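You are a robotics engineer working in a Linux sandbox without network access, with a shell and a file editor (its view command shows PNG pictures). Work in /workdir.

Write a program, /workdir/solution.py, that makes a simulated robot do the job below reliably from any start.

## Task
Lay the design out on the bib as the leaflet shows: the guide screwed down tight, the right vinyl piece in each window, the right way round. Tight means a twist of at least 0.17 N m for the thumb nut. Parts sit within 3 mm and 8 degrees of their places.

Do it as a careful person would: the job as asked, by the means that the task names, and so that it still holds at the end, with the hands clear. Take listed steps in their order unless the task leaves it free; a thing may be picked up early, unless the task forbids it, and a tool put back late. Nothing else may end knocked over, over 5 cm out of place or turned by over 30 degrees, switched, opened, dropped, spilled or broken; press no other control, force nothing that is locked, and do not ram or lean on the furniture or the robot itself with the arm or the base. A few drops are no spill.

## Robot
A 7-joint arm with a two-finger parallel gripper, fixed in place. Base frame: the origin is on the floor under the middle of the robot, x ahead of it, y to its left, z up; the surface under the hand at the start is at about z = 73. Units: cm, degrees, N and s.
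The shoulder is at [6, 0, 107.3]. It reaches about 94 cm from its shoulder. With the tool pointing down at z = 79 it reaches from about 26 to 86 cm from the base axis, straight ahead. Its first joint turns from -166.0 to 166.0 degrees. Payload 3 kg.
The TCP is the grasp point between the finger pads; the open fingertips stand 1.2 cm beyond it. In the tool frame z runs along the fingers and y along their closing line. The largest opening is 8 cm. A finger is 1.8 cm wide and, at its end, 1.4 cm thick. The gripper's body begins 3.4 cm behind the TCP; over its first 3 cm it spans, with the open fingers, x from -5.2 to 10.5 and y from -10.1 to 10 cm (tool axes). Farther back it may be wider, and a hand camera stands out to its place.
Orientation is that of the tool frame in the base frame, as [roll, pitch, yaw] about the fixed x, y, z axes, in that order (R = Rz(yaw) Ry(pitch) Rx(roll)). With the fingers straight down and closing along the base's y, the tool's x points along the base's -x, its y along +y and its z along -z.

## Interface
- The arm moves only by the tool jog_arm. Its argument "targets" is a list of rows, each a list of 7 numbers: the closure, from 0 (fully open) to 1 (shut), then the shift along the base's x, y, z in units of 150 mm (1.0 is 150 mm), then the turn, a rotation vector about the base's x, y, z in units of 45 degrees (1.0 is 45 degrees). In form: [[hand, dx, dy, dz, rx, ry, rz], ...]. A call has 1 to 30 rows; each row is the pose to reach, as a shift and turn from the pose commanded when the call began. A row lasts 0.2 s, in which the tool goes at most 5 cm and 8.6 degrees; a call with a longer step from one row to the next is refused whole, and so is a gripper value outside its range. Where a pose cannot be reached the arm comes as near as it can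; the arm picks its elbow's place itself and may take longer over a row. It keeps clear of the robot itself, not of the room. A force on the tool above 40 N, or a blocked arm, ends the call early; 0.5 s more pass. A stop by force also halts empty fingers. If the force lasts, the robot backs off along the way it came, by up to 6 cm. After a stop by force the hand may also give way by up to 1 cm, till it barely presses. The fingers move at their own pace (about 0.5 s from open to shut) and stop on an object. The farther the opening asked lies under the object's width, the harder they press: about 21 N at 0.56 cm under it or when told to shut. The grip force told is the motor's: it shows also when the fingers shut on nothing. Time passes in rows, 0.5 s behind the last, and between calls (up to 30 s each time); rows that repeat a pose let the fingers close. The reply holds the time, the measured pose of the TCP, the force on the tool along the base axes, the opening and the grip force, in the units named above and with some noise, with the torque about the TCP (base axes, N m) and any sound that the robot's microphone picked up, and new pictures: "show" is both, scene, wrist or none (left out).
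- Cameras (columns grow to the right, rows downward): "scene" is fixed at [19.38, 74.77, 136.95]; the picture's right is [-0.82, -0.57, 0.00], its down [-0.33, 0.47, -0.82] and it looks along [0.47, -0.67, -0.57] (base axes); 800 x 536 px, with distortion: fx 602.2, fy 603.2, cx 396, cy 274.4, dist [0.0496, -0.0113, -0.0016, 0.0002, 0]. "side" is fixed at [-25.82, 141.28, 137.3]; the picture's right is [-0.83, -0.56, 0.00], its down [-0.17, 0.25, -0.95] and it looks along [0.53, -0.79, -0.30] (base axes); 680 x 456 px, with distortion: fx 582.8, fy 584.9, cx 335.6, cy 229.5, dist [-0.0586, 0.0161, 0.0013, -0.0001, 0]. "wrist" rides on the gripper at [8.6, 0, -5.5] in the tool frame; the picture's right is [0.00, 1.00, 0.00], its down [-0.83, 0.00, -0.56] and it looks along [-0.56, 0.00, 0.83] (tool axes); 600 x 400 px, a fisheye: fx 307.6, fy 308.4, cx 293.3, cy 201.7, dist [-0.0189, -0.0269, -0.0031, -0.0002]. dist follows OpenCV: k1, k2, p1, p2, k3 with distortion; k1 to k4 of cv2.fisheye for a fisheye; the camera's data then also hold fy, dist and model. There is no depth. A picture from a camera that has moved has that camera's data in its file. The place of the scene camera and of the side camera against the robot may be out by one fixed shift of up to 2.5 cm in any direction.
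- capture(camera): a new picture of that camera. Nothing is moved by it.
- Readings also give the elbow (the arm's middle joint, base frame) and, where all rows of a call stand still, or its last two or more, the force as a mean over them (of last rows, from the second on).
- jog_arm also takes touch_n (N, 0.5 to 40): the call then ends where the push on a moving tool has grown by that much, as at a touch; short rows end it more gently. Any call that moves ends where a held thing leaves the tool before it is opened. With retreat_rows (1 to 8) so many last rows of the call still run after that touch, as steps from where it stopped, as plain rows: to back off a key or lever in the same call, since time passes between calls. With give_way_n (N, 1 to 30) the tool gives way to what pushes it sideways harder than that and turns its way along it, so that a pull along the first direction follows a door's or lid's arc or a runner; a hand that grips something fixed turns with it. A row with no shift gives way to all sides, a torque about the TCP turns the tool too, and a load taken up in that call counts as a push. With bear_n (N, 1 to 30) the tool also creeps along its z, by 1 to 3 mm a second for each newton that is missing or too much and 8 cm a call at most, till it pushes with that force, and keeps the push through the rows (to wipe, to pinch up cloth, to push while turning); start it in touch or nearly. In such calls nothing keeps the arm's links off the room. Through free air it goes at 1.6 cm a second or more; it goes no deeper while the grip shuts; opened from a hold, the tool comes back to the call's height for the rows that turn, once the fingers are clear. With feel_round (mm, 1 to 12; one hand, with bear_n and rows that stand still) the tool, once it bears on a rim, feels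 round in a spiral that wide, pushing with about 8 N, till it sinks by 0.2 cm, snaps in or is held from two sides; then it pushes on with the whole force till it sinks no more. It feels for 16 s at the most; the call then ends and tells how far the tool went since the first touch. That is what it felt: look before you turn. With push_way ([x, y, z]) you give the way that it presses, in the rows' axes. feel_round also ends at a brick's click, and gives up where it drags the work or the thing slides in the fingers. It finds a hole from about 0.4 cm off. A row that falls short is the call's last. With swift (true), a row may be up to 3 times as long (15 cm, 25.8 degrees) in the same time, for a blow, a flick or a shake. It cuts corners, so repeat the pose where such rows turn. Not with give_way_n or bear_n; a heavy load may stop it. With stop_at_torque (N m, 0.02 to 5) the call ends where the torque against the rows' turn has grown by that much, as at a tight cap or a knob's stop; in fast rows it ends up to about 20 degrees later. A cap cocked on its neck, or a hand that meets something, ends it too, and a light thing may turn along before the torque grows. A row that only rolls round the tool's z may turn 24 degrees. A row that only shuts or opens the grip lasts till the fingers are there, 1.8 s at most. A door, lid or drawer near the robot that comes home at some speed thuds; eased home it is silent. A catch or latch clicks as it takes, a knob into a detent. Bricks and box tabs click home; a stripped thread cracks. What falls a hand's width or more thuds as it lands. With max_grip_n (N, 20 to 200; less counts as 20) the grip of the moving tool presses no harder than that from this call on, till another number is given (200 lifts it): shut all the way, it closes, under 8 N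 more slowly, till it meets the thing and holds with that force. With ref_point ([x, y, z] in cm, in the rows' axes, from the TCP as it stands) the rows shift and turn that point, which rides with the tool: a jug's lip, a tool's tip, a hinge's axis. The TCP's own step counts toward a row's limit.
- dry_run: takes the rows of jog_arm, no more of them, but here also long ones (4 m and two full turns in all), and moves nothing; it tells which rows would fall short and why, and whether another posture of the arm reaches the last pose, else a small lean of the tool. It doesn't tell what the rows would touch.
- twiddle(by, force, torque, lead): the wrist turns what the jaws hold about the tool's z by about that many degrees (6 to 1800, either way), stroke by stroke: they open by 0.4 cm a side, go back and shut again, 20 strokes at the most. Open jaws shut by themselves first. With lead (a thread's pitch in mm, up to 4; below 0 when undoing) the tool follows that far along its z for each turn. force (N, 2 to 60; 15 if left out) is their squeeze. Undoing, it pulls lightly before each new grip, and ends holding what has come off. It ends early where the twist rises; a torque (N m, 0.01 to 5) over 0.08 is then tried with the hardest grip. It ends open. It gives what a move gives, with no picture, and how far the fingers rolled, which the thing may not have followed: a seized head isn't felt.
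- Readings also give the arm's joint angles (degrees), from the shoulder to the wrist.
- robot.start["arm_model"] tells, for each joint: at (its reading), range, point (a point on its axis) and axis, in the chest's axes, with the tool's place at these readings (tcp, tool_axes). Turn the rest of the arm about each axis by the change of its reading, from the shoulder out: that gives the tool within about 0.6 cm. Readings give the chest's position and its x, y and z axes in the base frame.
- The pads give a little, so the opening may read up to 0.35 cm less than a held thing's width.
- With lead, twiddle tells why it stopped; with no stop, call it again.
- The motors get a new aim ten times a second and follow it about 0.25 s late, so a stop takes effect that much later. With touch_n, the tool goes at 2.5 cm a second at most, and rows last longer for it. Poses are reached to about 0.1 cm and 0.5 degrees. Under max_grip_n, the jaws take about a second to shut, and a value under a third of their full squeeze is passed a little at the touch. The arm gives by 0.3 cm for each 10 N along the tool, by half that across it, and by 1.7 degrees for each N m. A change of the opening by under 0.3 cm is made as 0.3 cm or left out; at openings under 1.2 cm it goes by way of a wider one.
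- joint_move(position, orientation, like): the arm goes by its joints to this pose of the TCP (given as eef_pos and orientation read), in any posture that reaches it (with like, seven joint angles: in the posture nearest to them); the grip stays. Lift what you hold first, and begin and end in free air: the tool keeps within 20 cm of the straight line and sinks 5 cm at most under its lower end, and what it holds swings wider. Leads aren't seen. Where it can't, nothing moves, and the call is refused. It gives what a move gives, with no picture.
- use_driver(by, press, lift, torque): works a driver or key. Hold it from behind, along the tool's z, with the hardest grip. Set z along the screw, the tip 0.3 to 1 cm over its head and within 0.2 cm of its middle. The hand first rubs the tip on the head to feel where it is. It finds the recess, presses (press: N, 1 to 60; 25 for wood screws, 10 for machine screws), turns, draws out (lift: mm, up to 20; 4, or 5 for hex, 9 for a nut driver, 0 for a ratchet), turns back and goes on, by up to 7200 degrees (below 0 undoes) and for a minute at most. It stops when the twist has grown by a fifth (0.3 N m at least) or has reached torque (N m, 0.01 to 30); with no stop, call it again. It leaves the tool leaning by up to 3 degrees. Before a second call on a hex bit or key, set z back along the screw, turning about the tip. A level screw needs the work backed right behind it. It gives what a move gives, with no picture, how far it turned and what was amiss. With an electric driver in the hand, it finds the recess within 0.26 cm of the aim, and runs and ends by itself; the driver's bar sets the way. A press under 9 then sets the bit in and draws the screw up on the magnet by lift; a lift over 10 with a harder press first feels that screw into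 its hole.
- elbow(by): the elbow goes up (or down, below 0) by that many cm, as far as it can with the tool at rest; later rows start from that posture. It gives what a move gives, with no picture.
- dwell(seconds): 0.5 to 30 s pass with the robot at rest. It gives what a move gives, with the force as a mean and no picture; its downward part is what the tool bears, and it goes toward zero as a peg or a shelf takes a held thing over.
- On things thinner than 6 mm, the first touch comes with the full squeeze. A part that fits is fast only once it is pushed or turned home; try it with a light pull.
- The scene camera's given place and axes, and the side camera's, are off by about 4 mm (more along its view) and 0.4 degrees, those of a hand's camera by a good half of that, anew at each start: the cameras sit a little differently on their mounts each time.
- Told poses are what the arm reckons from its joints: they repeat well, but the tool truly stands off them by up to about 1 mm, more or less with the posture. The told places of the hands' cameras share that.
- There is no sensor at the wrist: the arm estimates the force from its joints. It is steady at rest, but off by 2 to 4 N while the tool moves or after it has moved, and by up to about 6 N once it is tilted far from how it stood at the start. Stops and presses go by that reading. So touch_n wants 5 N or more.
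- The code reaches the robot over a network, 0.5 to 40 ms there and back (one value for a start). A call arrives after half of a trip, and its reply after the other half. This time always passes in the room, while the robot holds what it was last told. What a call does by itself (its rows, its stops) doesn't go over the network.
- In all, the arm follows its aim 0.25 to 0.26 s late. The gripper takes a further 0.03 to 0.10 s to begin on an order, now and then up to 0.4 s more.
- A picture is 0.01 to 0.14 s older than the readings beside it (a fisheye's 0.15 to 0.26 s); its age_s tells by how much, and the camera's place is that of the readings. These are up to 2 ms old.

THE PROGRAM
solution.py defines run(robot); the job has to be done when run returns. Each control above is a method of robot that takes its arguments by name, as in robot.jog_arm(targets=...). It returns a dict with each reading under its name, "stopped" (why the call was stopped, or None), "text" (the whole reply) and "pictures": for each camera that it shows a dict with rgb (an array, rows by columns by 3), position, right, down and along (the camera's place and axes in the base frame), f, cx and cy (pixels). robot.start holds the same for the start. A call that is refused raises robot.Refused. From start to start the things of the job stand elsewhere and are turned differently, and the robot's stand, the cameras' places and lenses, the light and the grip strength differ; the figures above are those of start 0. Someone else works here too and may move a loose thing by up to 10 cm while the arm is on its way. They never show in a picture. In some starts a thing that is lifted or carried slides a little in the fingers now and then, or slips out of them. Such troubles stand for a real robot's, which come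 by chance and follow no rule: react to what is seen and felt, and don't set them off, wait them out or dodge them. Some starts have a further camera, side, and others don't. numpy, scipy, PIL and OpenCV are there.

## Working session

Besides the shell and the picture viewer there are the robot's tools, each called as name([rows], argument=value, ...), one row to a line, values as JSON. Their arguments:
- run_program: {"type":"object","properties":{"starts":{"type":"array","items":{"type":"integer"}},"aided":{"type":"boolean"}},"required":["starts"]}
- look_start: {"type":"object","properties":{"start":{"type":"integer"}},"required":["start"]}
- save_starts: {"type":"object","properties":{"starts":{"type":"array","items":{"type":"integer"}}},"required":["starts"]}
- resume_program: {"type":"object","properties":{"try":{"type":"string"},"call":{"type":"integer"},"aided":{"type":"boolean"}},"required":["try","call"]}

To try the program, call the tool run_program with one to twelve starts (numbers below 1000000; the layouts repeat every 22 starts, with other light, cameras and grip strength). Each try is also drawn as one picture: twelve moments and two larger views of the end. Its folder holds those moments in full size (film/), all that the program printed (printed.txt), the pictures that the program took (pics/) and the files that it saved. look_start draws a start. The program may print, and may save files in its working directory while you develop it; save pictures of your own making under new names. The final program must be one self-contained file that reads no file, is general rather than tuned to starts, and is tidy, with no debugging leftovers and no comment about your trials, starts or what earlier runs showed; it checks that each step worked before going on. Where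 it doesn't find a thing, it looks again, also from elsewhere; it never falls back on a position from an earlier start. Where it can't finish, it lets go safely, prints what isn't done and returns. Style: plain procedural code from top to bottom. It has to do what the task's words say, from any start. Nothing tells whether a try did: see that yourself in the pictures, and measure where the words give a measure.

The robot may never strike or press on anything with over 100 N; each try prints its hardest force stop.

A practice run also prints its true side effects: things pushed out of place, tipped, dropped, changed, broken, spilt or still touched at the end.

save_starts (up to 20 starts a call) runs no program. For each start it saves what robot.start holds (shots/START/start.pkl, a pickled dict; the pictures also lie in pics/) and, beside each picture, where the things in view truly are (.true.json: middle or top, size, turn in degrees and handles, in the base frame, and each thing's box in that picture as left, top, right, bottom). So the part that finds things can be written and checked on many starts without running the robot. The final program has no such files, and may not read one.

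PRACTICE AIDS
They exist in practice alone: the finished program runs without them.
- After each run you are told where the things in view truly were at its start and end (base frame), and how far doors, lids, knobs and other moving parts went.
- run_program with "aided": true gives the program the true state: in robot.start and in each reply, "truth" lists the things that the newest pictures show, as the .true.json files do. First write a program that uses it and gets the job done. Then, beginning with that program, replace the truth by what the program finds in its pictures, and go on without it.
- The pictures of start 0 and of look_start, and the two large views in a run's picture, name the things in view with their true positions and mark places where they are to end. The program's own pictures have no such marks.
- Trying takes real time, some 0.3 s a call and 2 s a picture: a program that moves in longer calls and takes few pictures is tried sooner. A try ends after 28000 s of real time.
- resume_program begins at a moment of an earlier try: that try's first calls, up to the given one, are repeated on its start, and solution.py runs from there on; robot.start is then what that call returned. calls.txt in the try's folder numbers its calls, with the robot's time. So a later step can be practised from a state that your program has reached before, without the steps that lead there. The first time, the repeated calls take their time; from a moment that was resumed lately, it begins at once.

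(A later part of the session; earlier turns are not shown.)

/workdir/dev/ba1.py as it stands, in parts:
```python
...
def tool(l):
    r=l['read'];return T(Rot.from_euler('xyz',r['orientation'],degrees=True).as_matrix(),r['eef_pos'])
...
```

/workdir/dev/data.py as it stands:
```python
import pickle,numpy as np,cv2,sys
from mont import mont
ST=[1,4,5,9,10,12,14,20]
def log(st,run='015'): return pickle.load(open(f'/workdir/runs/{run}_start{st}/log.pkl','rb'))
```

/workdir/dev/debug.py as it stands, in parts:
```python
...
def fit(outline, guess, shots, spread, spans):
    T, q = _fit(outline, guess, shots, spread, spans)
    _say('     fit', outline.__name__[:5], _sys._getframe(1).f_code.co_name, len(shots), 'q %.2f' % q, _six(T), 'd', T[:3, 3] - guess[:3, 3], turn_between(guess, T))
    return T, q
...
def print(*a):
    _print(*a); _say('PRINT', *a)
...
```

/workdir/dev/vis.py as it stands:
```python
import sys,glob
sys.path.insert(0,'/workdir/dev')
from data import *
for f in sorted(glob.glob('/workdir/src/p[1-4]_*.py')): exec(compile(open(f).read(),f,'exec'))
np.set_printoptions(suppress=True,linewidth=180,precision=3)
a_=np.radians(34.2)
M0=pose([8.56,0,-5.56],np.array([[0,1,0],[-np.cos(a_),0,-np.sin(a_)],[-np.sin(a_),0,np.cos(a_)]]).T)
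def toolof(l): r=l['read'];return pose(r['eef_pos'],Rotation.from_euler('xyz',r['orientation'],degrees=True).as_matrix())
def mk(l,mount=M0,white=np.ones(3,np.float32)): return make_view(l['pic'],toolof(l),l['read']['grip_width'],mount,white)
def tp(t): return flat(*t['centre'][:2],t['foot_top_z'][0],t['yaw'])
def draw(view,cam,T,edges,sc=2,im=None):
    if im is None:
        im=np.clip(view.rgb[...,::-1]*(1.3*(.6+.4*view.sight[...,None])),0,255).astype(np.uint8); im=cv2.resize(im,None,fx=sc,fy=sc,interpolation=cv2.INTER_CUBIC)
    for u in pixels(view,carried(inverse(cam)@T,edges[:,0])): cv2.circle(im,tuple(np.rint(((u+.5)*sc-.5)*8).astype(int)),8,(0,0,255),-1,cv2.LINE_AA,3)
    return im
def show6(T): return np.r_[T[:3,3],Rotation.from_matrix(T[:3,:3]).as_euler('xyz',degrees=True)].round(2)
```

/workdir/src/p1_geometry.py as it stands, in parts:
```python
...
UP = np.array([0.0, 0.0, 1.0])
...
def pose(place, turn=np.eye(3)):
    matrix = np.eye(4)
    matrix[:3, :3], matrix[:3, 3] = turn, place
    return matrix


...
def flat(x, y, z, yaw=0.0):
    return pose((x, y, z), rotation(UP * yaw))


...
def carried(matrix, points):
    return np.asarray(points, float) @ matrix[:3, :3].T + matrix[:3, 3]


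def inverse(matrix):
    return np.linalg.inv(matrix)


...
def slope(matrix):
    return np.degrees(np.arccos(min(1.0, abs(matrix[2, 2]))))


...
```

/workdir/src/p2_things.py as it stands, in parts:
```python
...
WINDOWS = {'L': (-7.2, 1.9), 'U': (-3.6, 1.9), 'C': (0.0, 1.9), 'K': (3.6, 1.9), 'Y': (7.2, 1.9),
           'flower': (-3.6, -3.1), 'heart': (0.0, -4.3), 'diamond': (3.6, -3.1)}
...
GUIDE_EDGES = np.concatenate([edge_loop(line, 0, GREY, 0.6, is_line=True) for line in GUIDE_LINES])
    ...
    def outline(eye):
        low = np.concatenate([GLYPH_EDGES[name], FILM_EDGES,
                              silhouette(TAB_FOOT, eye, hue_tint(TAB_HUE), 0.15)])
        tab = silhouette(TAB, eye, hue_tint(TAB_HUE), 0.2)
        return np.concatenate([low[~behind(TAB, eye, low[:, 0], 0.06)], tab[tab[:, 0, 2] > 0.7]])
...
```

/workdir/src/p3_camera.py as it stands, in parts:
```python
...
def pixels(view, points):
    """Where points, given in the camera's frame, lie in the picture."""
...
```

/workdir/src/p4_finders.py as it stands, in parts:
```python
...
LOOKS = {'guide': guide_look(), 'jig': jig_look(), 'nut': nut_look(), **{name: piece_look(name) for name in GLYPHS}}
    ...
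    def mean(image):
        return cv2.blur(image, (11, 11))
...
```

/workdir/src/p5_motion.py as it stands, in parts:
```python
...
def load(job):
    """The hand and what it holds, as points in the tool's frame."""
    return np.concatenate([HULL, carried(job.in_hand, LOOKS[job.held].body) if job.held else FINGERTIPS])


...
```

run_program(starts=[1,2], aided=true)

```text
start 1: the program ran to its end; ended at 1391 s after 589 calls; force stops 0; side effects: none; picture: runs/020_start1/film.png
truly, at the start (base frame, cm): pressing jig middle [70.9, 9.8, 75.0], turned -87.0 degrees; vinyl letter middle [42.1, -11.8, 74.0], turned -77.0 degrees; vinyl letter middle [49.7, -10.4, 74.0], turned -177.0 degrees; vinyl heart motif middle [67.4, -13.6, 74.5], turned 103.0 degrees; vinyl letter middle [75.7, -13.4, 74.5], turned 13.0 degrees; vinyl letter middle [75.2, -33.1, 74.5], turned -45.0 degrees; vinyl diamond motif middle [83.2, -29.7, 74.5], turned -148.0 degrees; vinyl letter middle [72.0, -21.5, 74.5], turned 156.0 degrees; vinyl flower motif middle [78.2, -19.9, 74.5], turned 47.0 degrees; placement guide middle [69.6, 46.4, 75.0], turned 178.0 degrees; thumb nut middle [61.0, 32.8, 74.2], turned 138.0 degrees; thumb nut middle [74.2, 33.9, 74.2], turned 88.0 degrees
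truly, at the end (base frame, cm): pressing jig middle [70.8, 9.8, 75.0], turned -87.0 degrees; vinyl letter middle [74.3, 6.5, 76.4], turned -86.0 degrees; vinyl letter middle [73.9, 13.6, 76.4], turned -87.0 degrees; vinyl heart motif middle [67.4, -13.6, 74.5], turned 103.0 degrees; vinyl letter middle [75.8, -13.4, 74.5], turned 15.0 degrees; vinyl letter middle [73.7, 17.2, 76.4], turned -85.0 degrees; vinyl diamond motif middle [83.2, -29.7, 74.5], turned -148.0 degrees; vinyl letter middle [74.1, 10.1, 76.4], turned -86.0 degrees; vinyl flower motif middle [78.2, -19.9, 74.5], turned 47.0 degrees; placement guide middle [72.3, 9.9, 76.9], turned -87.0 degrees; thumb nut middle [66.9, -0.6, 76.5], turned 83.0 degrees; thumb nut middle [65.8, 19.8, 76.5], turned 75.0 degrees; transfer tray middle [70.0, -23.0, 73.6], turned -90.0 degrees; vinyl star motif middle [59.2, -23.0, 74.5], turned -98.0 degrees; vinyl ring motif middle [66.4, -30.2, 74.5], turned -85.0 degrees; bib design leaflet middle [96.5, 9.5, 86.3], turned -90.0 degrees
Mishap: the L did not go down into its place.
Mishap: the arm stopped on its way (stopped in row 4: the held thing left the tool; the commanded pose is now the measured one).
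Mishap: the K is no longer where it was.
Mishap: the Y did not go down into its place.
Mishap: the Y did not go down into its place.
Mishap: the Y did not go down into its place.
Mishap: the Y did not go down into its place.
Mishap: the Y did not go down into its place.
Mishap: the Y did not go down into its place.
Stopped, as it went wrong six times. Not done: the Y, the flower, the heart, the diamond

start 2: the program ran to its end; ended at 1787 s after 774 calls; force stops 0; side effects: none; picture: runs/020_start2/film.png
truly, at the start (base frame, cm): pressing jig middle [71.3, 9.7, 75.0], turned 81.0 degrees; vinyl letter middle [59.6, -30.3, 74.5], turned 111.0 degrees; vinyl letter middle [53.6, -7.8, 74.0], turned 146.0 degrees; vinyl heart motif middle [66.4, -15.8, 74.5], turned -80.0 degrees; vinyl letter middle [74.3, -32.1, 74.5], turned -29.0 degrees; vinyl letter middle [81.0, -30.5, 74.5], turned 15.0 degrees; vinyl diamond motif middle [73.6, -23.0, 74.5], turned -87.0 degrees; vinyl letter middle [77.0, -15.9, 74.5], turned 117.0 degrees; vinyl flower motif middle [83.5, -23.1, 74.5], turned 163.0 degrees; placement guide middle [68.7, 47.1, 75.0], turned -177.0 degrees; thumb nut middle [59.9, 33.4, 74.2], turned -157.0 degrees; thumb nut middle [76.3, 36.1, 74.2], turned 26.0 degrees
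truly, at the end (base frame, cm): pressing jig middle [71.1, 9.7, 75.0], turned 81.0 degrees; vinyl letter middle [68.6, 13.8, 76.4], turned 81.0 degrees; vinyl letter middle [67.5, 6.6, 76.4], turned 81.0 degrees; vinyl heart motif middle [74.2, 9.2, 76.4], turned 81.0 degrees; vinyl letter middle [69.2, 17.3, 76.4], turned 81.0 degrees; vinyl letter middle [66.9, 3.1, 76.4], turned 81.0 degrees; vinyl diamond motif middle [73.5, 13.0, 76.4], turned 80.0 degrees; vinyl letter middle [68.1, 10.2, 76.4], turned 80.0 degrees; vinyl flower motif middle [72.4, 5.9, 76.4], turned 80.0 degrees; placement guide middle [69.8, 9.9, 76.9], turned 81.0 degrees; thumb nut middle [77.2, 19.1, 76.5], turned 161.0 degrees; thumb nut middle [73.9, -1.1, 76.5], turned 7.0 degrees; bib design leaflet middle [96.5, 9.5, 86.3], turned -90.0 degrees; guide tray middle [68.8, 44.0, 73.6], turned -87.0 degrees
Mishap: the C did not go down into its place.
Mishap: the C did not go down into its place.
Mishap: the K did not go down into its place.
Mishap: the Y did not go down into its place.
Mishap: the heart did not go down into its place.
Mishap: the diamond did not go down into its place.
Mishap: the diamond did not go down into its place.
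Mishap: the diamond did not go down into its place.
Mishap: the diamond did not go down into its place.
Mishap: the diamond did not go down into its place.
Mishap: the diamond does not lie in its window.
Stopped, as it went wrong six times. Not done: the diamond
```

```bash
cd /workdir; grep -n "" runs/020_start1/trace.txt | cut -c1-250 | awk '/lay_piece \(.L/{f=1} f' | grep -v "pick_up\|survey" | head -70
```

```text
201:== lay_piece ('L',) call 204 clock 674.0
203:     fit outli measure 1 q 0.90 [ 75.16 -33.03  73.54   1.23  -1.47 -45.57] d [-0.13 -0.02  0.24] [-0.27 -1.9   4.45]
204:  PLAN L (180, 0)
206:     fit outli measure 1 q 0.93 [ 75.28 -33.1   73.66   1.     0.45 -46.08] d [ 0.12 -0.07  0.12] [ 1.22  1.5  -0.51]
209:     fit outli measure 1 q 0.97 [ 75.29 -33.08  73.64   0.93   0.53 -45.96] d [ 0.11 -0.04  0.14] [ 1.26  0.88 -0.08]
212:     fit outli check_hold 1 q 0.91 [  -0.1     1.73    2.13 -179.     -2.37    0.94] d [-0.02 -0.02  0.03] [ 1.12 -2.16  1.02]
213:#49 call 224 lay_piece>hover>check_hold [ 75.38  17.31  79.79 178.7   -2.4  -85.5 ] w 0.05 q3 8.1
214:     fit outli check_hold 1 q 0.97 [  -0.1     1.72    2.11 -178.4    -2.99    1.44] d [ 0.   -0.01 -0.02] [ 0.62 -0.61  0.53]
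215:#50 call 227 lay_piece>hover>check_hold [ 75.35  17.37  78.28 178.4   -2.8  -85.  ] w 0.05 q3 7.8
216:     fit outli check_hold 1 q 0.90 [  -0.07    1.72    2.1  -178.32   -2.48    1.35] d [ 0.02  0.   -0.  ] [ 0.06  0.52 -0.09]
217:     fit guide remeasure_guide 1 q 0.94 [ 72.16   9.91  75.8   -0.     0.02 -86.64] d [-0.02 -0.02  0.01] [0.02 0.   0.01]
218:  !! call 229 lay_piece>lower>creep stopped in row 4: the force on the tool changed by as much as was asked; the commanded pose now lies on the row's line, as far along as the tool got [0.04 0.03 0.59] None w 0.05 [-7.2 34.9]
219:  TEXT ["stopped in row 4: the force on the tool changed by as much as was asked; the commanded pose now lies on the row's line, as far along as the tool got"]
220:PRINT Mishap: the L did not go down into its place.
222:     fit outli measure 1 q 0.88 [ 75.21 -33.03  73.46   1.86  -0.5  -46.96] d [-0.08 -0.08  0.16] [ 0.86 -1.72  3.05]
223:  PLAN L (180, 0)
225:     fit outli measure 1 q 0.92 [ 75.29 -33.06  73.67   0.55   0.53 -46.64] d [ 0.08 -0.03  0.21] [-0.14  1.66  0.32]
228:     fit outli measure 1 q 0.93 [ 75.26 -33.09  73.61   0.76   1.01 -46.69] d [ 0.07 -0.07  0.11] [ 0.13 -0.36 -0.  ]
231:     fit outli check_hold 1 q 0.91 [   0.06    1.73    2.02 -179.     -2.4     0.97] d [ 0.01 -0.02  0.  ] [ 1.31 -2.29  1.2 ]
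232:#55 call 256 lay_piece>hover>check_hold [ 75.42  17.47  79.76 178.6   -2.1  -85.3 ] w 0.05 q3 9.3
233:     fit outli check_hold 1 q 0.96 [   0.09    1.72    1.99 -178.48   -2.29    1.28] d [ 0.03 -0.01 -0.03] [0.52 0.12 0.33]
234:#56 call 259 lay_piece>hover>check_hold [ 75.37  17.49  78.24 178.7   -2.1  -85.3 ] w 0.05 q3 9.1
235:     fit outli check_hold 1 q 0.90 [   0.09    1.72    1.98 -178.3    -2.4     1.34] d [ 0.01 -0.   -0.01] [ 0.18 -0.11  0.06]
236:     fit guide remeasure_guide 1 q 0.95 [ 72.15   9.93  75.81   0.03   0.02 -86.72] d [-0.01  0.02  0.01] [ 0.02 -0.02 -0.08]
237:  !! call 261 lay_piece>lower>creep None [ 0.06 -0.05  0.2 ] [0.44, -3.64, 2.43] w 0.05 [-7.1 34.7]
238:  !! call 263 lay_piece>lower>release>creep None [-0.06  0.1  -0.2 ] [1.92, -1.3, -1.8] w 0.67 [-7.3 34.8]
239:#57 call 267 lay_piece>inspect>look_at [  74.39   20.16   83.82 -179.9   -10.2  -105.5 ] w 7.97 q3 3.5
240:     fit guide remeasure_guide 1 q 0.93 [ 72.16   9.94  75.8   -0.    -0.01 -86.63] d [ 0.    0.01 -0.01] [-0.01  0.    0.09]
241:     fit outli measure 1 q 0.84 [ 73.63  17.25  75.59   1.29   2.06 -85.92] d [-0.    0.02  0.19] [ 2.14 -1.15  0.69]
242:  LIES L True
243:== lay_piece ('U',) call 267 clock 796.2
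245:     fit outli measure 1 q 1.00 [  49.69  -10.42   73.03    0.67   -0.46 -177.15] d [ 0.09  0.03 -0.27] [-0.69  0.45  2.85]
246:  PLAN U (180, 0)
248:     fit outli measure 1 q 0.95 [  49.63  -10.43   73.11    0.91   -0.09 -177.35] d [-0.06 -0.    0.09] [-0.22 -0.39 -0.2 ]
251:     fit outli measure 1 q 0.98 [  49.61  -10.44   73.07    0.74   -0.56 -177.57] d [-0.08 -0.02  0.04] [-0.17  0.8  -0.43]
254:     fit outli check_hold 1 q 0.79 [   0.08    1.74    1.95 -179.74    0.03    0.01] d [ 0.08  0.   -0.11] [ 0.06 -0.17 -0.1 ]
255:     fit outli check_hold 1 q 0.79 [   0.08    1.74    1.95 -179.74    0.04    0.01] d [ 0.08  0.   -0.11] [ 0.06 -0.16 -0.1 ]
256:     fit outli check_hold 1 q 0.79 [   0.09    1.74    1.94 -179.71    0.12    0.07] d [-0.05 -0.   -0.11] [ 0.09 -4.08 -0.04]
257:     fit outli check_hold 1 q 0.79 [   0.07    1.75    1.96 -179.8    -0.02   -0.09] d [ 0.22  0.   -0.1 ] [ 0.01  3.78 -0.2 ]
258:     fit outli check_hold 1 q 0.79 [   0.1     1.74    1.93 -179.65    0.23    0.15] d [-0.22 -0.   -0.1 ] [ 0.15 -8.97  0.03]
259:     fit outli check_hold 1 q 0.81 [   0.06    1.75    1.96 -179.82   -0.17   -0.21] d [ 0.39  0.01 -0.07] [ 0.01  8.63 -0.32]
260:     fit outli check_hold 1 q 0.79 [   0.12    1.73    1.92 -179.56    0.39    0.3 ] d [-0.45 -0.01 -0.06] [  0.26 -15.81   0.16]
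261:     fit outli check_hold 1 q 0.82 [   0.04    1.76    1.98 -179.84   -0.51   -0.47] d [ 0.61  0.01 -0.  ] [ 0.04 15.29 -0.58]
262:     fit outli check_hold 1 q 0.79 [   0.07    1.75    1.96 -179.88    0.04   -0.13] d [ 0.07  0.01 -0.4 ] [-0.08 -0.16 -0.24]
263:     fit outli check_hold 1 q 0.79 [   0.08    1.75    1.95 -179.86    0.13   -0.05] d [-0.06  0.   -0.4 ] [-0.07 -4.07 -0.16]
264:     fit outli check_hold 1 q 0.79 [   0.06    1.75    1.97 -179.92   -0.06   -0.23] d [ 0.21  0.01 -0.39] [-0.11  3.74 -0.34]
265:     fit outli check_hold 1 q 0.79 [   0.09    1.74    1.94 -179.79    0.21    0.04] d [-0.23  0.   -0.39] [ 0.01 -8.99 -0.07]
266:     fit outli check_hold 1 q 0.81 [   0.05    1.75    1.98 -179.96   -0.24   -0.39] d [ 0.37  0.01 -0.36] [-0.12  8.56 -0.51]
267:     fit outli check_hold 1 q 0.43 [  0.14   1.74   2.15 179.9   12.36   0.44] d [-0.42 -0.01 -0.13] [-0.31 -3.84  0.41]
268:     fit outli check_hold 1 q 0.82 [  0.02   1.76   2.   180.    -0.65  -0.74] d [ 0.59  0.02 -0.28] [-0.09 15.16 -0.87]
269:     fit outli check_hold 1 q 0.43 [  -0.12    1.73    2.67 -179.48   -3.57    0.56] d [-0.12 -0.01  0.  ] [ 0.34 -3.77  0.46]
270:     fit outli check_hold 1 q 0.45 [   0.06    1.74    2.59 -178.91    2.88    0.36] d [-0.08  0.   -0.07] [ 0.89 -1.32  0.2 ]
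271:     fit outli check_hold 1 q 0.79 [  0.05   1.76   1.98 179.96  -0.13  -0.4 ] d [ 0.19  0.01 -0.67] [-0.23  3.68 -0.51]
272:     fit outli check_hold 1 q 0.28 [   0.45    1.74    2.62 -179.36   20.74    0.35] d [ 0.13  0.   -0.02] [ 0.36 11.54  0.13]
273:     fit outli check_hold 1 q 0.80 [  0.03   1.76   2.   179.9   -0.36  -0.63] d [ 0.35  0.02 -0.64] [-0.24  8.45 -0.76]
274:     fit outli check_hold 1 q 0.30 [   0.71    1.75    2.38 -179.48   22.49    0.11] d [ 0.15  0.01 -0.2 ] [ 0.26  6.3  -0.1 ]
275:     fit outli check_hold 1 q 0.82 [ -0.01   1.77   2.02 179.83  -0.8   -1.02] d [ 0.56  0.03 -0.56] [-0.22 15.   -1.18]
276:  !! call 284 lay_piece>hover>travel>move stopped in row 4: the held thing left the tool; the commanded pose is now the measured one [-0.01 -0.02 -0.03] [-0.18, 1.41, -0.37] w 0.0 [-34.3  26.1]
277:  TEXT ['stopped in row 4: the held thing left the tool; the commanded pose is now the measured one']
278:PRINT Mishap: the arm stopped on its way (stopped in row 4: the held thing left the tool; the commanded pose is now the measured one).
279:  !! call 287 let_go>creep stopped in row 9: the force on the tool changed by as much as was asked; the commanded pose now lies on the row's line, as far along as the tool got [0.   0.   1.25] None w 0.0 [-33.   26.1]
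280:  TEXT ["stopped in row 9: the force on the tool changed by as much as was asked; the commanded pose now lies on the row's line, as far along as the tool got"]
282:     fit outli measure 1 q 0.95 [  49.77  -10.24   73.11    1.22   -0.67 -175.69] d [-0.02  0.09 -0.19] [-1.24  0.62  4.32]
283:  PLAN U (180, 0)
285:     fit outli measure 1 q 0.95 [  49.75  -10.25   73.1     0.85   -0.3  -176.  ] d [-0.02 -0.02 -0.  ] [ 0.39 -0.34 -0.31]
288:     fit outli measure 1 q 0.96 [  49.75  -10.24   73.09    0.62   -0.36 -175.85] d [-0.03 -0.    0.02] [0.27 0.3  0.  ]
291:     fit outli check_hold 1 q 0.88 [   0.02    1.74    2.09 -179.8    -0.14    0.14] d [-0.01 -0.    0.04] [-0.1  -0.34  0.02]
292:#66 call 310 lay_piece>hover>check_hold [ 75.52  13.74  79.89 179.6    0.1  -86.8 ] w 0.05 q3 10.3
293:     fit outli check_hold 1 q 0.97 [   0.02    1.74    2.08 -179.67   -0.33    0.16] d [ 0. -0. -0.] [ 0.13 -0.19  0.02]
294:#67 call 313 lay_piece>hover>check_hold [ 75.53  13.74  78.38 179.6    0.1  -86.8 ] w 0.05 q3 10.1
```

View /workdir/runs/020_start2/film.png

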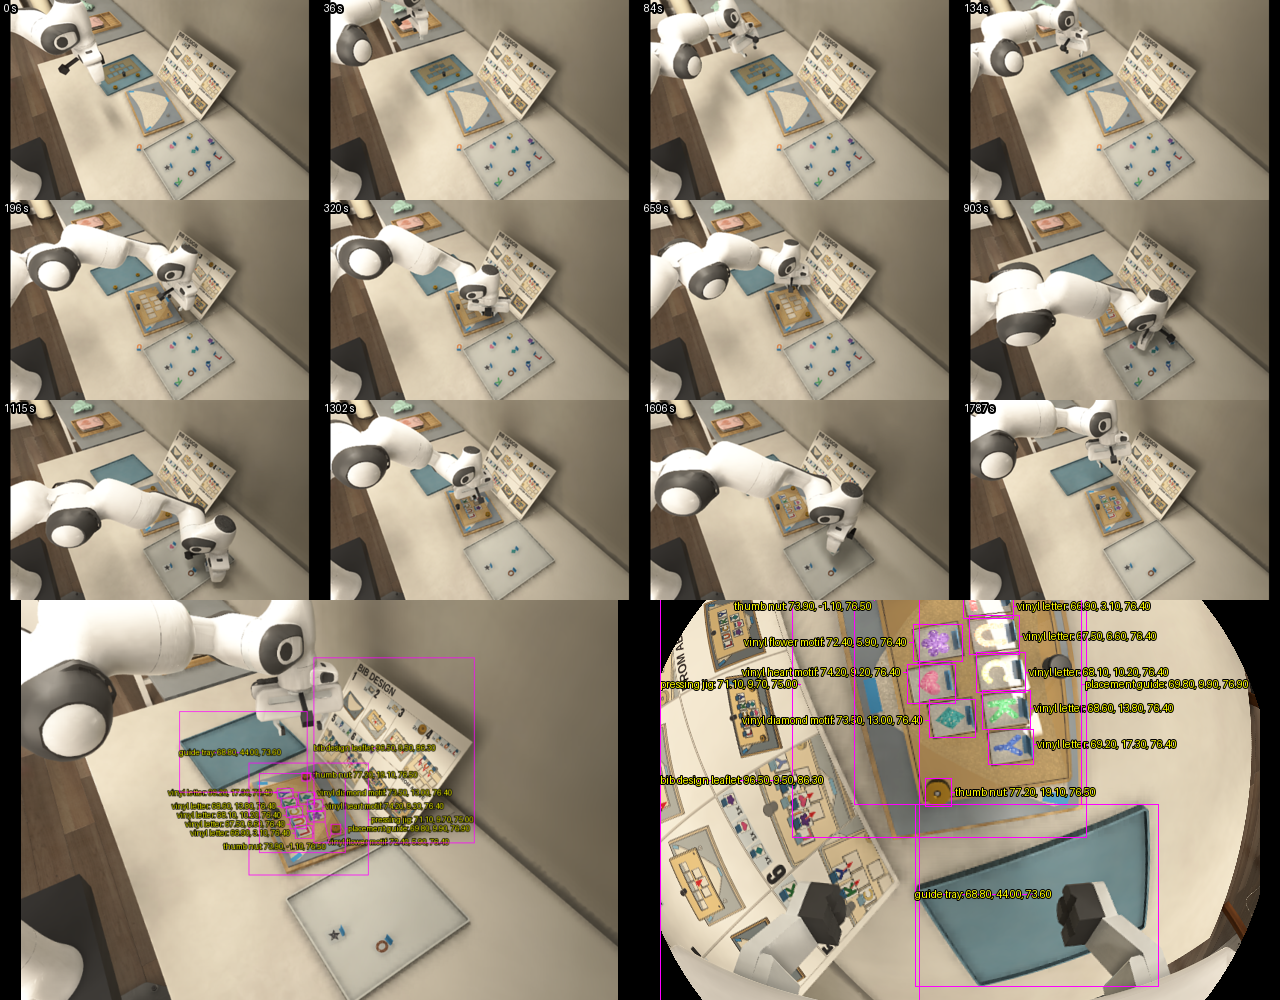

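```bash
cd /workdir && for r in 020_start1 020_start2; do echo $r; grep -B3 -A0 "lower>creep\|LIES" runs/$r/trace.txt | grep -v "remeasure\|TEXT\|^--\|inspect" | sed 's/the force on the tool changed by as much as was asked; the commanded pose now lies on the row.s line, as far along as the tool got//; s/lay_piece>//' | cut -c1-170; done
```

```text
020_start1
     fit nut_o check_hold 1 q 0.17 [  0.53   0.     2.02 158.98  -0.09 -89.43] d [-0.01 -0.01  0.03] [-0.3   4.01  0.1 ]
     fit nut_o check_hold 1 q 0.25 [  -0.14    0.03    1.82 -158.82   -0.03  -89.47] d [ 0.14  0.02 -0.24] [ 0.13 -6.2   0.04]
  !! call 180 fasten>lower>creep stopped in row 8:  [-0.05 -0.01  0.03] None w 2.38 [-18.7   0.2]
#50 call 227 hover>check_hold [ 75.35  17.37  78.28 178.4   -2.8  -85.  ] w 0.05 q3 7.8
     fit outli check_hold 1 q 0.90 [  -0.07    1.72    2.1  -178.32   -2.48    1.35] d [ 0.02  0.   -0.  ] [ 0.06  0.52 -0.09]
  !! call 229 lower>creep stopped in row 4:  [0.04 0.03 0.59] None w 0.05 [-7.2 34.9]
#56 call 259 hover>check_hold [ 75.37  17.49  78.24 178.7   -2.1  -85.3 ] w 0.05 q3 9.1
     fit outli check_hold 1 q 0.90 [   0.09    1.72    1.98 -178.3    -2.4     1.34] d [ 0.01 -0.   -0.01] [ 0.18 -0.11  0.06]
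  !! call 261 lower>creep None [ 0.06 -0.05  0.2 ] [0.44, -3.64, 2.43] w 0.05 [-7.1 34.7]
     fit outli measure 1 q 0.84 [ 73.63  17.25  75.59   1.29   2.06 -85.92] d [-0.    0.02  0.19] [ 2.14 -1.15  0.69]
  LIES L True
     fit outli measure 1 q 0.89 [ 73.84  13.63  75.44   0.52  -0.41 -87.04] d [-0.02  0.    0.04] [-0.38 -0.54 -0.39]
  LIES U True
     fit outli measure 1 q 0.97 [ 74.05  10.13  75.37   0.86   0.48 -86.62] d [-0.01  0.08 -0.02] [ 0.53 -0.83  0.04]
  LIES C True
     fit outli measure 1 q 0.93 [ 74.25   6.44  75.56   1.68   0.1  -86.09] d [-0.03  0.01  0.16] [ 0.21 -1.67  0.57]
  LIES K True
#91 call 419 hover>check_hold [  76.17    2.87   78.29 -179.6    -0.3    92.7 ] w 0.05 q3 -10.7
     fit outli check_hold 1 q 0.99 [   0.06   -1.72    2.14 -179.69    0.48  179.76] d [ 0.02 -0.   -0.01] [-0.15 -0.25 -0.11]
  !! call 421 lower>creep stopped in row 5:  [ 0.02 -0.05  0.46] None w 0.05 [ -9.1 134. ]
#97 call 451 hover>check_hold [  76.22    3.     78.23 -178.8    -1.1    92.7 ] w 0.05 q3 -11.5
     fit outli check_hold 1 q 0.99 [  -0.02   -1.71    2.05 -179.      1.22  179.54] d [ 0.01 -0.   -0.01] [-0.27 -0.28 -0.06]
  !! call 453 lower>creep stopped in row 4:  [0.08 0.02 0.52] None w 0.05 [ -8.8 134. ]
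#103 call 483 hover>check_hold [  76.18    2.92   78.32 -179.8    -0.6    93.6 ] w 0.05 q3 -12.6
     fit outli check_hold 1 q 0.99 [   0.04   -1.71    2.03 -179.21    1.46  179.64] d [ 0.02 -0.   -0.02] [-0.36 -0.72 -0.17]
  !! call 485 lower>creep stopped in row 5:  [ 0.07 -0.08  0.5 ] None w 0.05 [ -8.9 133.7]
#109 call 515 hover>check_hold [  76.25    2.93   78.26 -179.6    -0.3    93.  ] w 0.05 q3 -14.2
     fit outli check_hold 1 q 0.99 [   0.04   -1.71    2.03 -179.63    0.57  179.7 ] d [ 0.03  0.   -0.02] [-0.16 -0.07 -0.09]
  !! call 517 lower>creep stopped in row 6:  [0.04 0.   0.46] [-1.64, -0.22, 9.23] w 0.05 [ -9.  134.1]
#115 call 547 hover>check_hold [  76.26    2.95   78.37 -179.5    -0.1    93.3 ] w 0.05 q3 -14.6
     fit outli check_hold 1 q 0.99 [   0.05   -1.71    2.08 -179.57    0.5   179.67] d [ 0.04  0.01 -0.04] [-0.16 -0.25 -0.18]
  !! call 549 lower>creep stopped in row 5:  [ 0.09 -0.02  0.48] None w 0.05 [ -9.  134.1]
#121 call 579 hover>check_hold [  76.23    2.87   78.28 -179.     -0.3    93.  ] w 0.05 q3 -14.7
     fit outli check_hold 1 q 0.99 [   0.07   -1.71    2.02 -178.95    1.02  179.5 ] d [ 0.01 -0.   -0.01] [-0.32 -0.66 -0.26]
  !! call 581 lower>creep stopped in row 5:  [-0.   -0.02  0.51] None w 0.05 [ -8.8 134.1]
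020_start2
#33 call 129 fasten>hover>check_hold [  74.01   -1.26   79.52 -179.9     1.3  -138.9 ] w 2.38 q3 -16.4
     fit nut_o check_hold 1 q 0.94 [  -0.07    0.01    1.74  178.38   -0.6  -130.16] d [ 0.04  0.   -0.03] [ 0.16  0.33 -0.  ]
  !! call 131 fasten>lower>creep stopped in row 11:  [ 0.    0.09 -0.1 ] [4.3, 2.59, 0.89] w 2.38 [-11.8   2.3]
     fit outli measure 1 q 0.93 [66.85  3.07 75.47  0.75  2.26 80.5 ] d [-0.04 -0.01  0.07] [-2.11  1.1  -0.34]
  LIES L True
     fit outli measure 1 q 0.81 [67.46  6.67 75.54  1.61 -0.36 80.83] d [0.02 0.03 0.16] [0.61 1.53 0.01]
  LIES U True
#64 call 286 hover>check_hold [  66.27   10.52   78.31 -179.3    -1.2  -100.1 ] w 0.04 q3 4.8
     fit outli check_hold 1 q 1.00 [   0.03   -1.71    2.1  -179.39    0.95  179.36] d [ 0.01 -0.   -0.01] [ 0.17 -0.08 -0.08]
  !! call 288 lower>creep stopped in row 5:  [0.09 0.03 0.49] None w 0.04 [-18.2  24.6]
#70 call 318 hover>check_hold [  66.29   10.44   78.36 -179.7    -0.8   -99.7 ] w 0.04 q3 5.3
     fit outli check_hold 1 q 1.00 [  -0.     -1.72    2.04 -179.52    0.94  179.64] d [ 0.02  0.   -0.01] [ 0.01 -0.01  0.02]
  !! call 320 lower>creep stopped in row 4:  [0.04 0.02 0.43] None w 0.04 [-18.2  25. ]
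     fit outli measure 1 q 0.87 [68.07 10.2  75.47  0.17 -0.92 80.39] d [0.03 0.03 0.09] [ 0.93  0.02 -0.44]
  LIES C True
#83 call 381 hover>check_hold [  66.91   13.96   78.28 -179.6    -0.9   -99.  ] w 0.04 q3 4.4
     fit outli check_hold 1 q 1.00 [   0.     -1.72    2.06 -179.49    1.14  179.81] d [ 0. -0. -0.] [-0.08 -0.28 -0.09]
  !! call 383 lower>creep stopped in row 4:  [0.07 0.03 0.47] None w 0.04 [-16.9  22. ]
     fit outli measure 1 q 0.88 [68.64 13.74 75.55  0.61 -1.29 80.74] d [ 0.04 -0.01  0.18] [ 1.37  0.4  -0.11]
  LIES K True
#96 call 444 hover>check_hold [  67.45   17.64   78.11 -178.8    -1.    -99.5 ] w 0.04 q3 5.8
     fit outli check_hold 1 q 0.99 [   0.07   -1.7     1.9  -178.93    1.18  179.53] d [ 0.01  0.   -0.01] [-0.11 -0.03 -0.15]
  !! call 446 lower>creep stopped in row 5:  [-0.01  0.07  0.52] None w 0.04 [-15.6  18.6]
     fit outli measure 1 q 0.97 [69.21 17.3  75.6   1.56 -2.03 81.05] d [ 0.05 -0.01  0.23] [2.25 1.22 0.25]
  LIES Y True
     fit outli measure 1 q 0.78 [72.34  5.88 75.49  1.24 -0.08 80.35] d [-0.04  0.04  0.11] [ 0.28  1.21 -0.48]
  LIES flower True
#116 call 538 hover>check_hold [  72.35    9.43   78.34 -179.3    -1.   -100.  ] w 0.04 q3 2.9
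     fit outli check_hold 1 q 0.98 [  -0.03   -1.71    2.1  -179.37    0.91  179.55] d [ 0.03  0.   -0.03] [0.21 0.16 0.12]
  !! call 540 lower>creep stopped in row 4:  [0.08 0.02 0.51] None w 0.04 [-12.5  26.8]
     fit outli measure 1 q 0.84 [74.25  9.18 75.6  -0.42 -0.26 80.4 ] d [ 0.06 -0.01  0.21] [ 0.18 -0.45 -0.41]
  LIES heart True
#129 call 602 hover>check_hold [  71.9    13.34   78.3  -179.3    -1.3   -99.9 ] w 0.04 q3 11.0
     fit outli check_hold 1 q 1.00 [   0.03   -1.72    2.16 -179.22    1.57  179.36] d [ 0.01 -0.   -0.01] [-0.02  0.   -0.02]
  !! call 604 lower>creep stopped in row 7:  [0.   0.07 0.47] [-2.35, 0.72, 10.2] w 0.04 [-12.3  23. ]
#135 call 634 hover>check_hold [  71.83   13.42   78.22 -179.5    -1.    -99.4 ] w 0.04 q3 11.9
     fit outli check_hold 1 q 1.00 [   0.11   -1.71    1.99 -179.11    0.8   179.57] d [ 0.03  0.   -0.02] [ 0.05  0.32 -0.07]
  !! call 636 lower>creep stopped in row 6:  [ 0.05 -0.05  0.5 ] [-1.19, -1.05, 10.02] w 0.04 [-12.4  23.4]
#141 call 666 hover>check_hold [  71.85   13.24   78.19 -179.8    -1.1  -100.1 ] w 0.04 q3 11.5
     fit outli check_hold 1 q 0.98 [  -0.01   -1.71    1.93 -179.9     1.29  179.2 ] d [ 0.   -0.01 -0.  ] [-0.18 -0.21  0.  ]
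  !! call 668 lower>creep stopped in row 6:  [0.05 0.06 0.48] None w 0.04 [-12.1  23.1]
#147 call 700 hover>check_hold [  71.82   13.19   78.33 -179.     -0.9  -100.  ] w 0.04 q3 10.8
     fit outli check_hold 1 q 1.00 [  -0.06   -1.72    2.13 -179.29    1.22  179.41] d [ 0.01 -0.   -0.01] [0.04 0.03 0.  ]
  !! call 702 lower>creep stopped in row 6:  [ 0.08 -0.01  0.46] [-1.21, 0.39, 10.17] w 0.04 [-12.4  23.2]
#153 call 732 hover>check_hold [  71.77   13.35   78.31 -179.8    -1.    -99.9 ] w 0.04 q3 11.5
     fit outli check_hold 1 q 0.98 [   0.1    -1.72    2.01 -179.81    1.08  179.5 ] d [ 0.04  0.   -0.03] [-0.04  0.23 -0.08]
  !! call 734 lower>creep stopped in row 5:  [0.1  0.07 0.45] None w 0.04 [-12.2  23.4]
     fit outli measure 1 q 0.79 [73.54 12.94 75.63  1.87 -1.75 80.87] d [-0.01 -0.03  0.26] [2.02 1.57 0.03]
  LIES diamond False
```

```bash
cd /workdir && cat > dev/t16.py <<'E'
from vis import *
import pickle
def load_(r): return pickle.load(open(f'/workdir/runs/{r}/log.pkl','rb'))
def shot(l):
    v=mk(l,l['mount'],l['white']); return v,v.tool@l['mount']
if __name__=='__main__':
  ims=[]
  for r,k,G in (('020_start1',50,flat(72.16,9.91,75.8,-86.64)),('020_start1',91,flat(72.16,9.91,75.8,-86.64)),('020_start2',64,flat(69.8,9.9,75.8,80.8)),('020_start2',129,flat(69.8,9.9,75.8,80.8))):
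    l=load_(r)[k]; v,c=shot(l); name=l['held']
    G,q=fit(guide_outline,G,[(v,c)],(.2,.2,.03,.05,.05,.5),(8,5,3,2,2))
    T,q2=fit(LOOKS[name].outline,l['in_hand'],[(v,l['mount'])],(.15,.04,.15,1,3,1),(8,5,3,2,2)); T=v.tool@T
    im=draw(v,c,T,LOOKS[name].outline((inverse(T)@c)[:3,3]),sc=5); im=draw(v,c,G,GUIDE_EDGES,sc=5,im=im)
    u=(pixels(v,carried(inverse(c)@T,(0,0,.4)))*5).astype(int)
    ims.append(im[u[1]-330:u[1]+330,u[0]-420:u[0]+420]); print(show6(G),q,q2)
  cv2.imwrite('a.png',np.vstack([np.hstack(ims[:2]),np.hstack(ims[2:])]))
E
cd dev && python t16.py
```

```text
[ 72.16   9.91  75.8    0.     0.02 -86.64] 0.914273548450159 0.8961038961038961
[ 72.19   9.92  75.78  -0.01  -0.03 -86.64] 0.9373122117539359 0.9871794871794872
[69.86  9.88 75.79  0.04  0.01 80.75] 0.8993495028903227 1.0
[69.89  9.9  75.78  0.   -0.04 80.85] 0.913867057239016 1.0
```

View /workdir/dev/a.png

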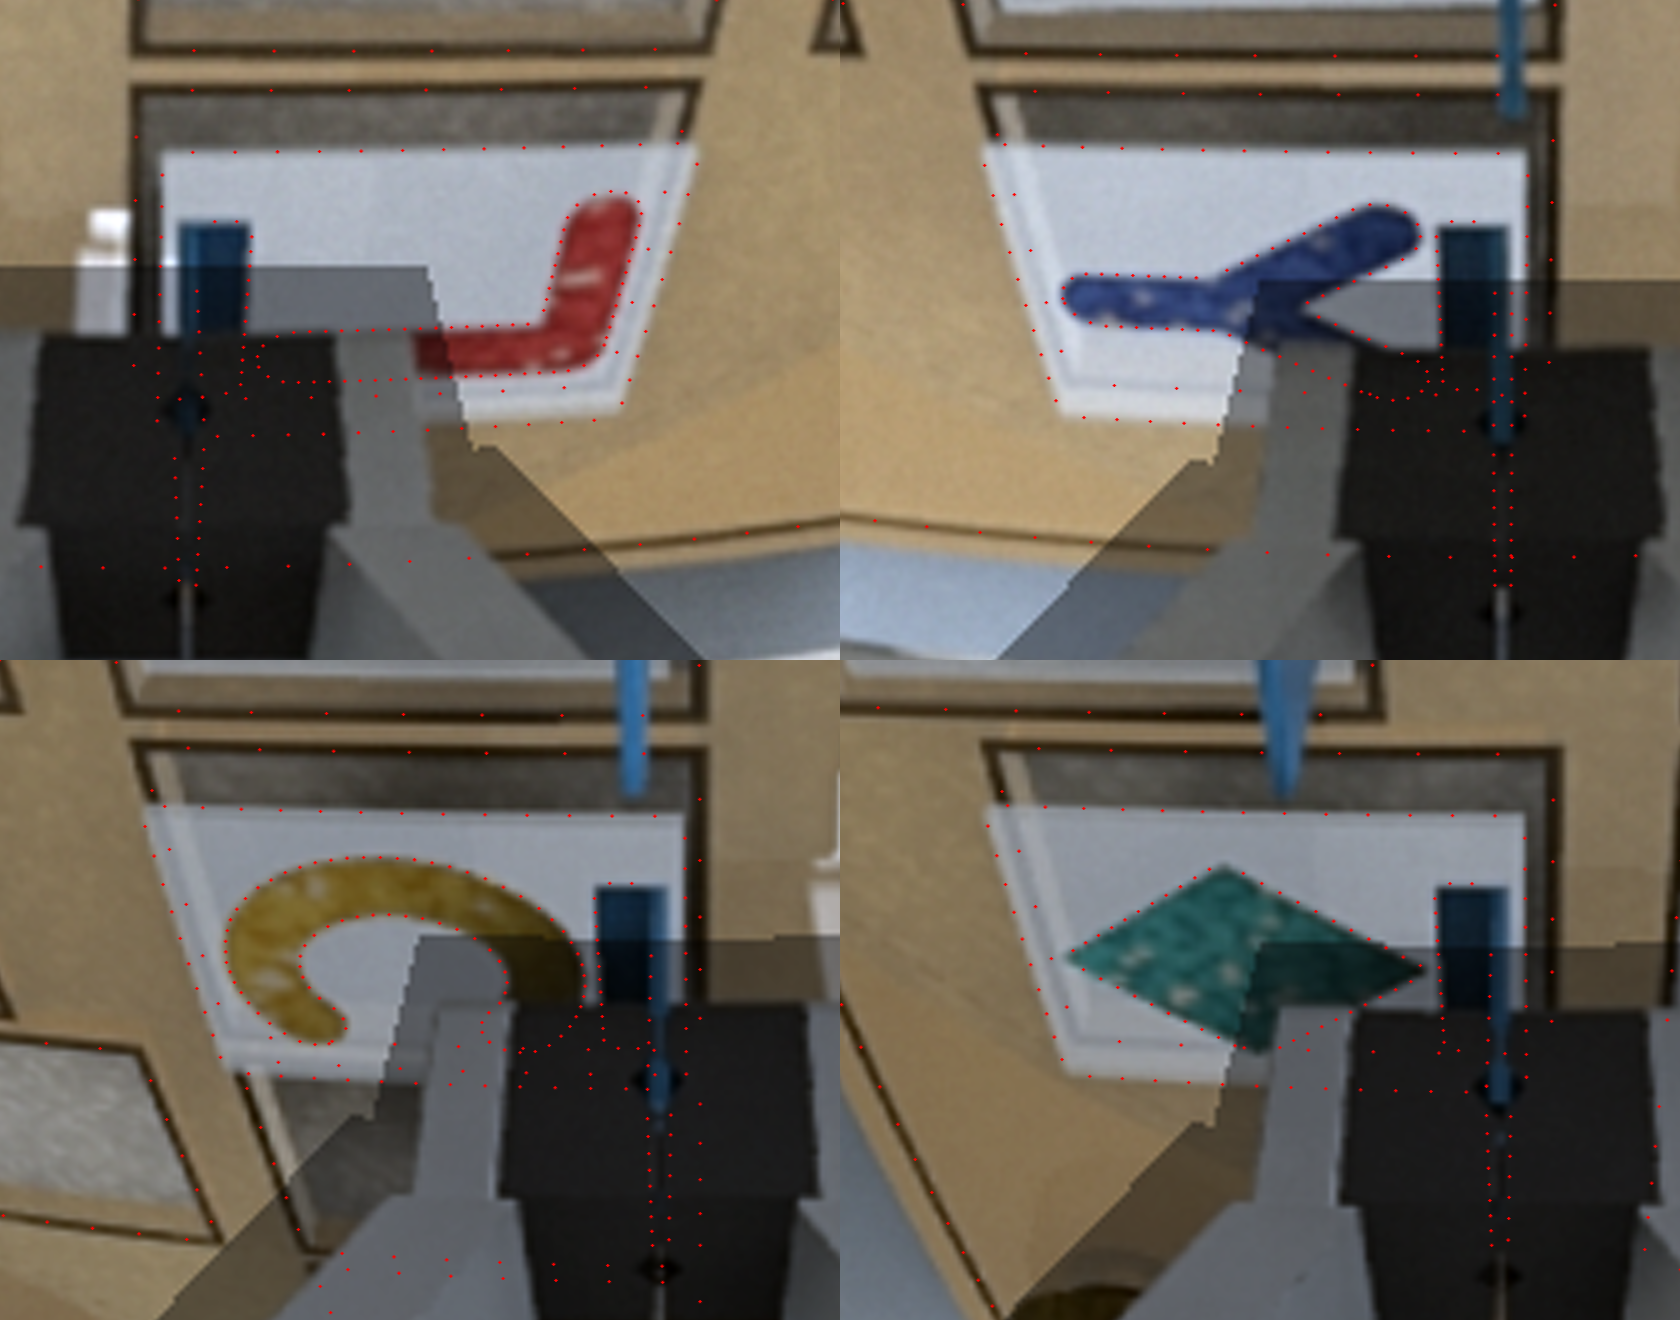

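```bash
cd /workdir && cat > dev/t17.py <<'E'
from t16 import *
import re
def rel(r):
    L=load_(r); tr=open(f'/workdir/runs/{r}/trace.txt').read().split('\n')
    out=[]
    for i,t in enumerate(tr):
        if t.startswith('#') and 'lay_piece>hover' in t:
            k=int(t[1:].split()[0]); j=i+1
            while tr[j].startswith('     fit outli'): j+=1
            if 'remeasure' not in tr[j]: continue
            nums=lambda s:[float(x) for x in re.search(r'\[(.*?)\]',s).group(1).split()]
            g=nums(tr[j]); G=flat(*g[:3],g[5]); h=nums(tr[j-1]); H=pose(h[:3],Rotation.from_euler('xyz',h[3:],degrees=True).as_matrix())
            l=L[k]; P=toolof(l)@H; name=l['held']
            tp_=min((x for x in l['truth'] if 'vinyl' in x['name']),key=lambda x:np.linalg.norm(np.array(x['centre'])-P[:3,3]-UP))
            tg=[x for x in l['truth'] if x['name']=='placement guide'][0]
            Rt=toolof(l)[:3,:3]
            e=np.array(tp_['centre'])-carried(P,(0,0,1.025))
            stop='stopped' in tr[j+1]
            W=G@pose((*WINDOWS[name],-.4))
            out.append((name,k,stop,Rt.T@e,Rt.T@(np.array(tg['centre'])-carried(G,(0,.1,1.16))),Rt.T@(P-W)[:3,3],tp_['tilt'],slope(P),h[5]))
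    return out
if __name__=='__main__':
  A=[]
  for r in sys.argv[1:]:
    o=rel(r); A+=o
    for x in o: print(r[-3:],x[0][:3],x[1],'STOP' if x[2] else 'ok  ','piece true-est',x[3].round(2),'guide true-est',x[4].round(2),'P-W',x[5].round(2),'tilt',x[6],round(x[7],1),round(x[8]))
  print(np.mean([x[3] for x in A],0),np.std([x[3] for x in A],0))
  print([x for x in load_(r)[-2]['truth'] if x['name'] in('placement guide','vinyl letter')][:3])
E
cd dev && python t17.py 020_start1 020_start2
```

```text
rt1 L 50 STOP piece true-est [-0.11 -0.04  0.15] guide true-est [ 0.02 -0.04  0.06] P-W [ 0.06  0.08 -0.82] tilt 3 0.4 1
rt1 L 56 ok   piece true-est [-0.13  0.    0.12] guide true-est [ 0.04 -0.05  0.07] P-W [ 0.07  0.03 -0.89] tilt 2 0.5 1
rt1 U 67 ok   piece true-est [ 0.02 -0.02  0.03] guide true-est [ 0.03 -0.04  0.07] P-W [-0.02  0.07 -0.89] tilt 0 0.7 0
rt1 C 74 ok   piece true-est [-0.   -0.01  0.11] guide true-est [ 0.04 -0.02  0.07] P-W [ 0.04 -0.03 -0.87] tilt 1 1.0 0
rt1 K 84 ok   piece true-est [-0.05  0.02  0.16] guide true-est [ 0.02 -0.03  0.09] P-W [-0.03 -0.04 -0.81] tilt 1 0.7 1
rt1 Y 91 STOP piece true-est [-0.06 -0.04  0.09] guide true-est [-0.03  0.01  0.04] P-W [ 0.02 -0.08 -0.78] tilt 0 0.2 180
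rt1 Y 97 STOP piece true-est [-0.14  0.02  0.14] guide true-est [-0.02  0.01  0.04] P-W [ 0.12 -0.05 -0.83] tilt 2 0.2 180
rt1 Y 103 STOP piece true-est [-0.09 -0.06  0.12] guide true-est [-0.02  0.01  0.04] P-W [ 0.05 -0.05 -0.92] tilt 0 1.0 180
rt1 Y 109 STOP piece true-est [-0.09 -0.03  0.07] guide true-est [-0.02  0.01  0.05] P-W [ 0.06  0.02 -0.85] tilt 0 0.3 180
rt1 Y 115 STOP piece true-est [-0.11 -0.04  0.13] guide true-est [-0.01  0.01  0.06] P-W [ 0.08  0.03 -0.91] tilt 0 0.4 180
rt1 Y 121 STOP piece true-est [-0.17  0.01  0.11] guide true-est [-0.03 -0.    0.05] P-W [ 0.02 -0.05 -0.9 ] tilt 1 0.7 180
rt2 L 50 ok   piece true-est [-0.08 -0.04  0.06] guide true-est [-0.01 -0.03  0.05] P-W [-0.04 -0.01 -0.84] tilt 1 0.1 -180
rt2 U 57 ok   piece true-est [-0.02  0.03  0.1 ] guide true-est [-0.    0.    0.05] P-W [ 0.07  0.   -0.88] tilt 1 0.2 180
rt2 C 64 STOP piece true-est [-0.06 -0.02  0.06] guide true-est [-0.01 -0.04  0.05] P-W [ 0.06  0.   -0.84] tilt 1 0.3 179
rt2 C 70 STOP piece true-est [-0.08  0.01  0.05] guide true-est [-0.01 -0.03  0.07] P-W [ 0.08 -0.01 -0.92] tilt 1 0.2 180
rt2 C 76 ok   piece true-est [-0.06  0.01  0.1 ] guide true-est [-0.01 -0.02  0.05] P-W [-0.04  0.01 -0.89] tilt 1 0.0 180
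rt2 K 83 STOP piece true-est [-0.06 -0.07  0.06] guide true-est [-0.   -0.04  0.04] P-W [ 0.09 -0.08 -0.85] tilt 1 0.3 180
rt2 K 89 ok   piece true-est [-0.09  0.02  0.04] guide true-est [-0.01 -0.02  0.04] P-W [ 0.03 -0.02 -0.84] tilt 0 0.6 180
rt2 Y 96 STOP piece true-est [-0.16 -0.02  0.17] guide true-est [ 0.01 -0.01  0.06] P-W [ 0.07 -0.03 -0.85] tilt 2 0.2 180
rt2 Y 102 ok   piece true-est [-0.12  0.    0.04] guide true-est [ 0.03 -0.    0.04] P-W [ 0.03 -0.04 -0.83] tilt 1 0.4 180
rt2 flo 109 ok   piece true-est [-0.06 -0.02  0.01] guide true-est [-0.01 -0.02  0.05] P-W [ 0.1  -0.01 -0.9 ] tilt 1 0.1 180
rt2 hea 116 STOP piece true-est [-0.08 -0.03  0.08] guide true-est [-0.02 -0.03  0.03] P-W [ 0.09  0.03 -0.89] tilt 1 0.1 180
rt2 hea 122 ok   piece true-est [-0.01  0.02  0.02] guide true-est [-0.    0.    0.04] P-W [-0.09  0.07 -0.82] tilt 1 1.4 179
rt2 dia 129 STOP piece true-est [-0.04  0.02  0.09] guide true-est [ 0.01 -0.01  0.04] P-W [ 0.   -0.09 -0.78] tilt 2 0.3 179
rt2 dia 135 STOP piece true-est [-0.1   0.04  0.07] guide true-est [ 0.   -0.01  0.05] P-W [-0.03  0.01 -0.86] tilt 1 0.4 180
rt2 dia 141 STOP piece true-est [-0.1  -0.05  0.09] guide true-est [-0.    0.01  0.04] P-W [ 0.05  0.   -0.89] tilt 1 0.2 179
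rt2 dia 147 STOP piece true-est [-0.1  -0.03  0.05] guide true-est [ 0.   -0.02  0.05] P-W [ 0.04 -0.06 -0.84] tilt 1 0.4 179
rt2 dia 153 STOP piece true-est [-0.09 -0.04  0.03] guide true-est [ 0.01 -0.01  0.05] P-W [ 0.07  0.06 -0.92] tilt 1 0.1 180
rt2 dia 159 ok   piece true-est [-0.03 -0.03  0.1 ] guide true-est [-0.01 -0.03  0.07] P-W [ 0.07 -0.08 -0.86] tilt 1 0.2 179
[-0.079 -0.013  0.084] [0.045 0.028 0.042]
[{'name': 'vinyl letter', 'centre': [68.6, 13.8, 76.4], 'size': [3.0, 3.8, 2.0], 'yaw': 81.0, 'tilt': 0, 'foot_top_z': [75.4, 77.4]}, {'name': 'vinyl letter', 'centre': [67.5, 6.6, 76.4], 'size': [3.0, 3.8, 2.0], 'yaw': 81.0, 'tilt': 0, 'foot_top_z': [75.4, 77.4]}, {'name': 'vinyl letter', 'centre': [69.2, 17.3, 76.4], 'size': [3.0, 3.8, 2.0], 'yaw': 81.0, 'tilt': 0, 'foot_top_z': [75.4, 77.4]}]
```

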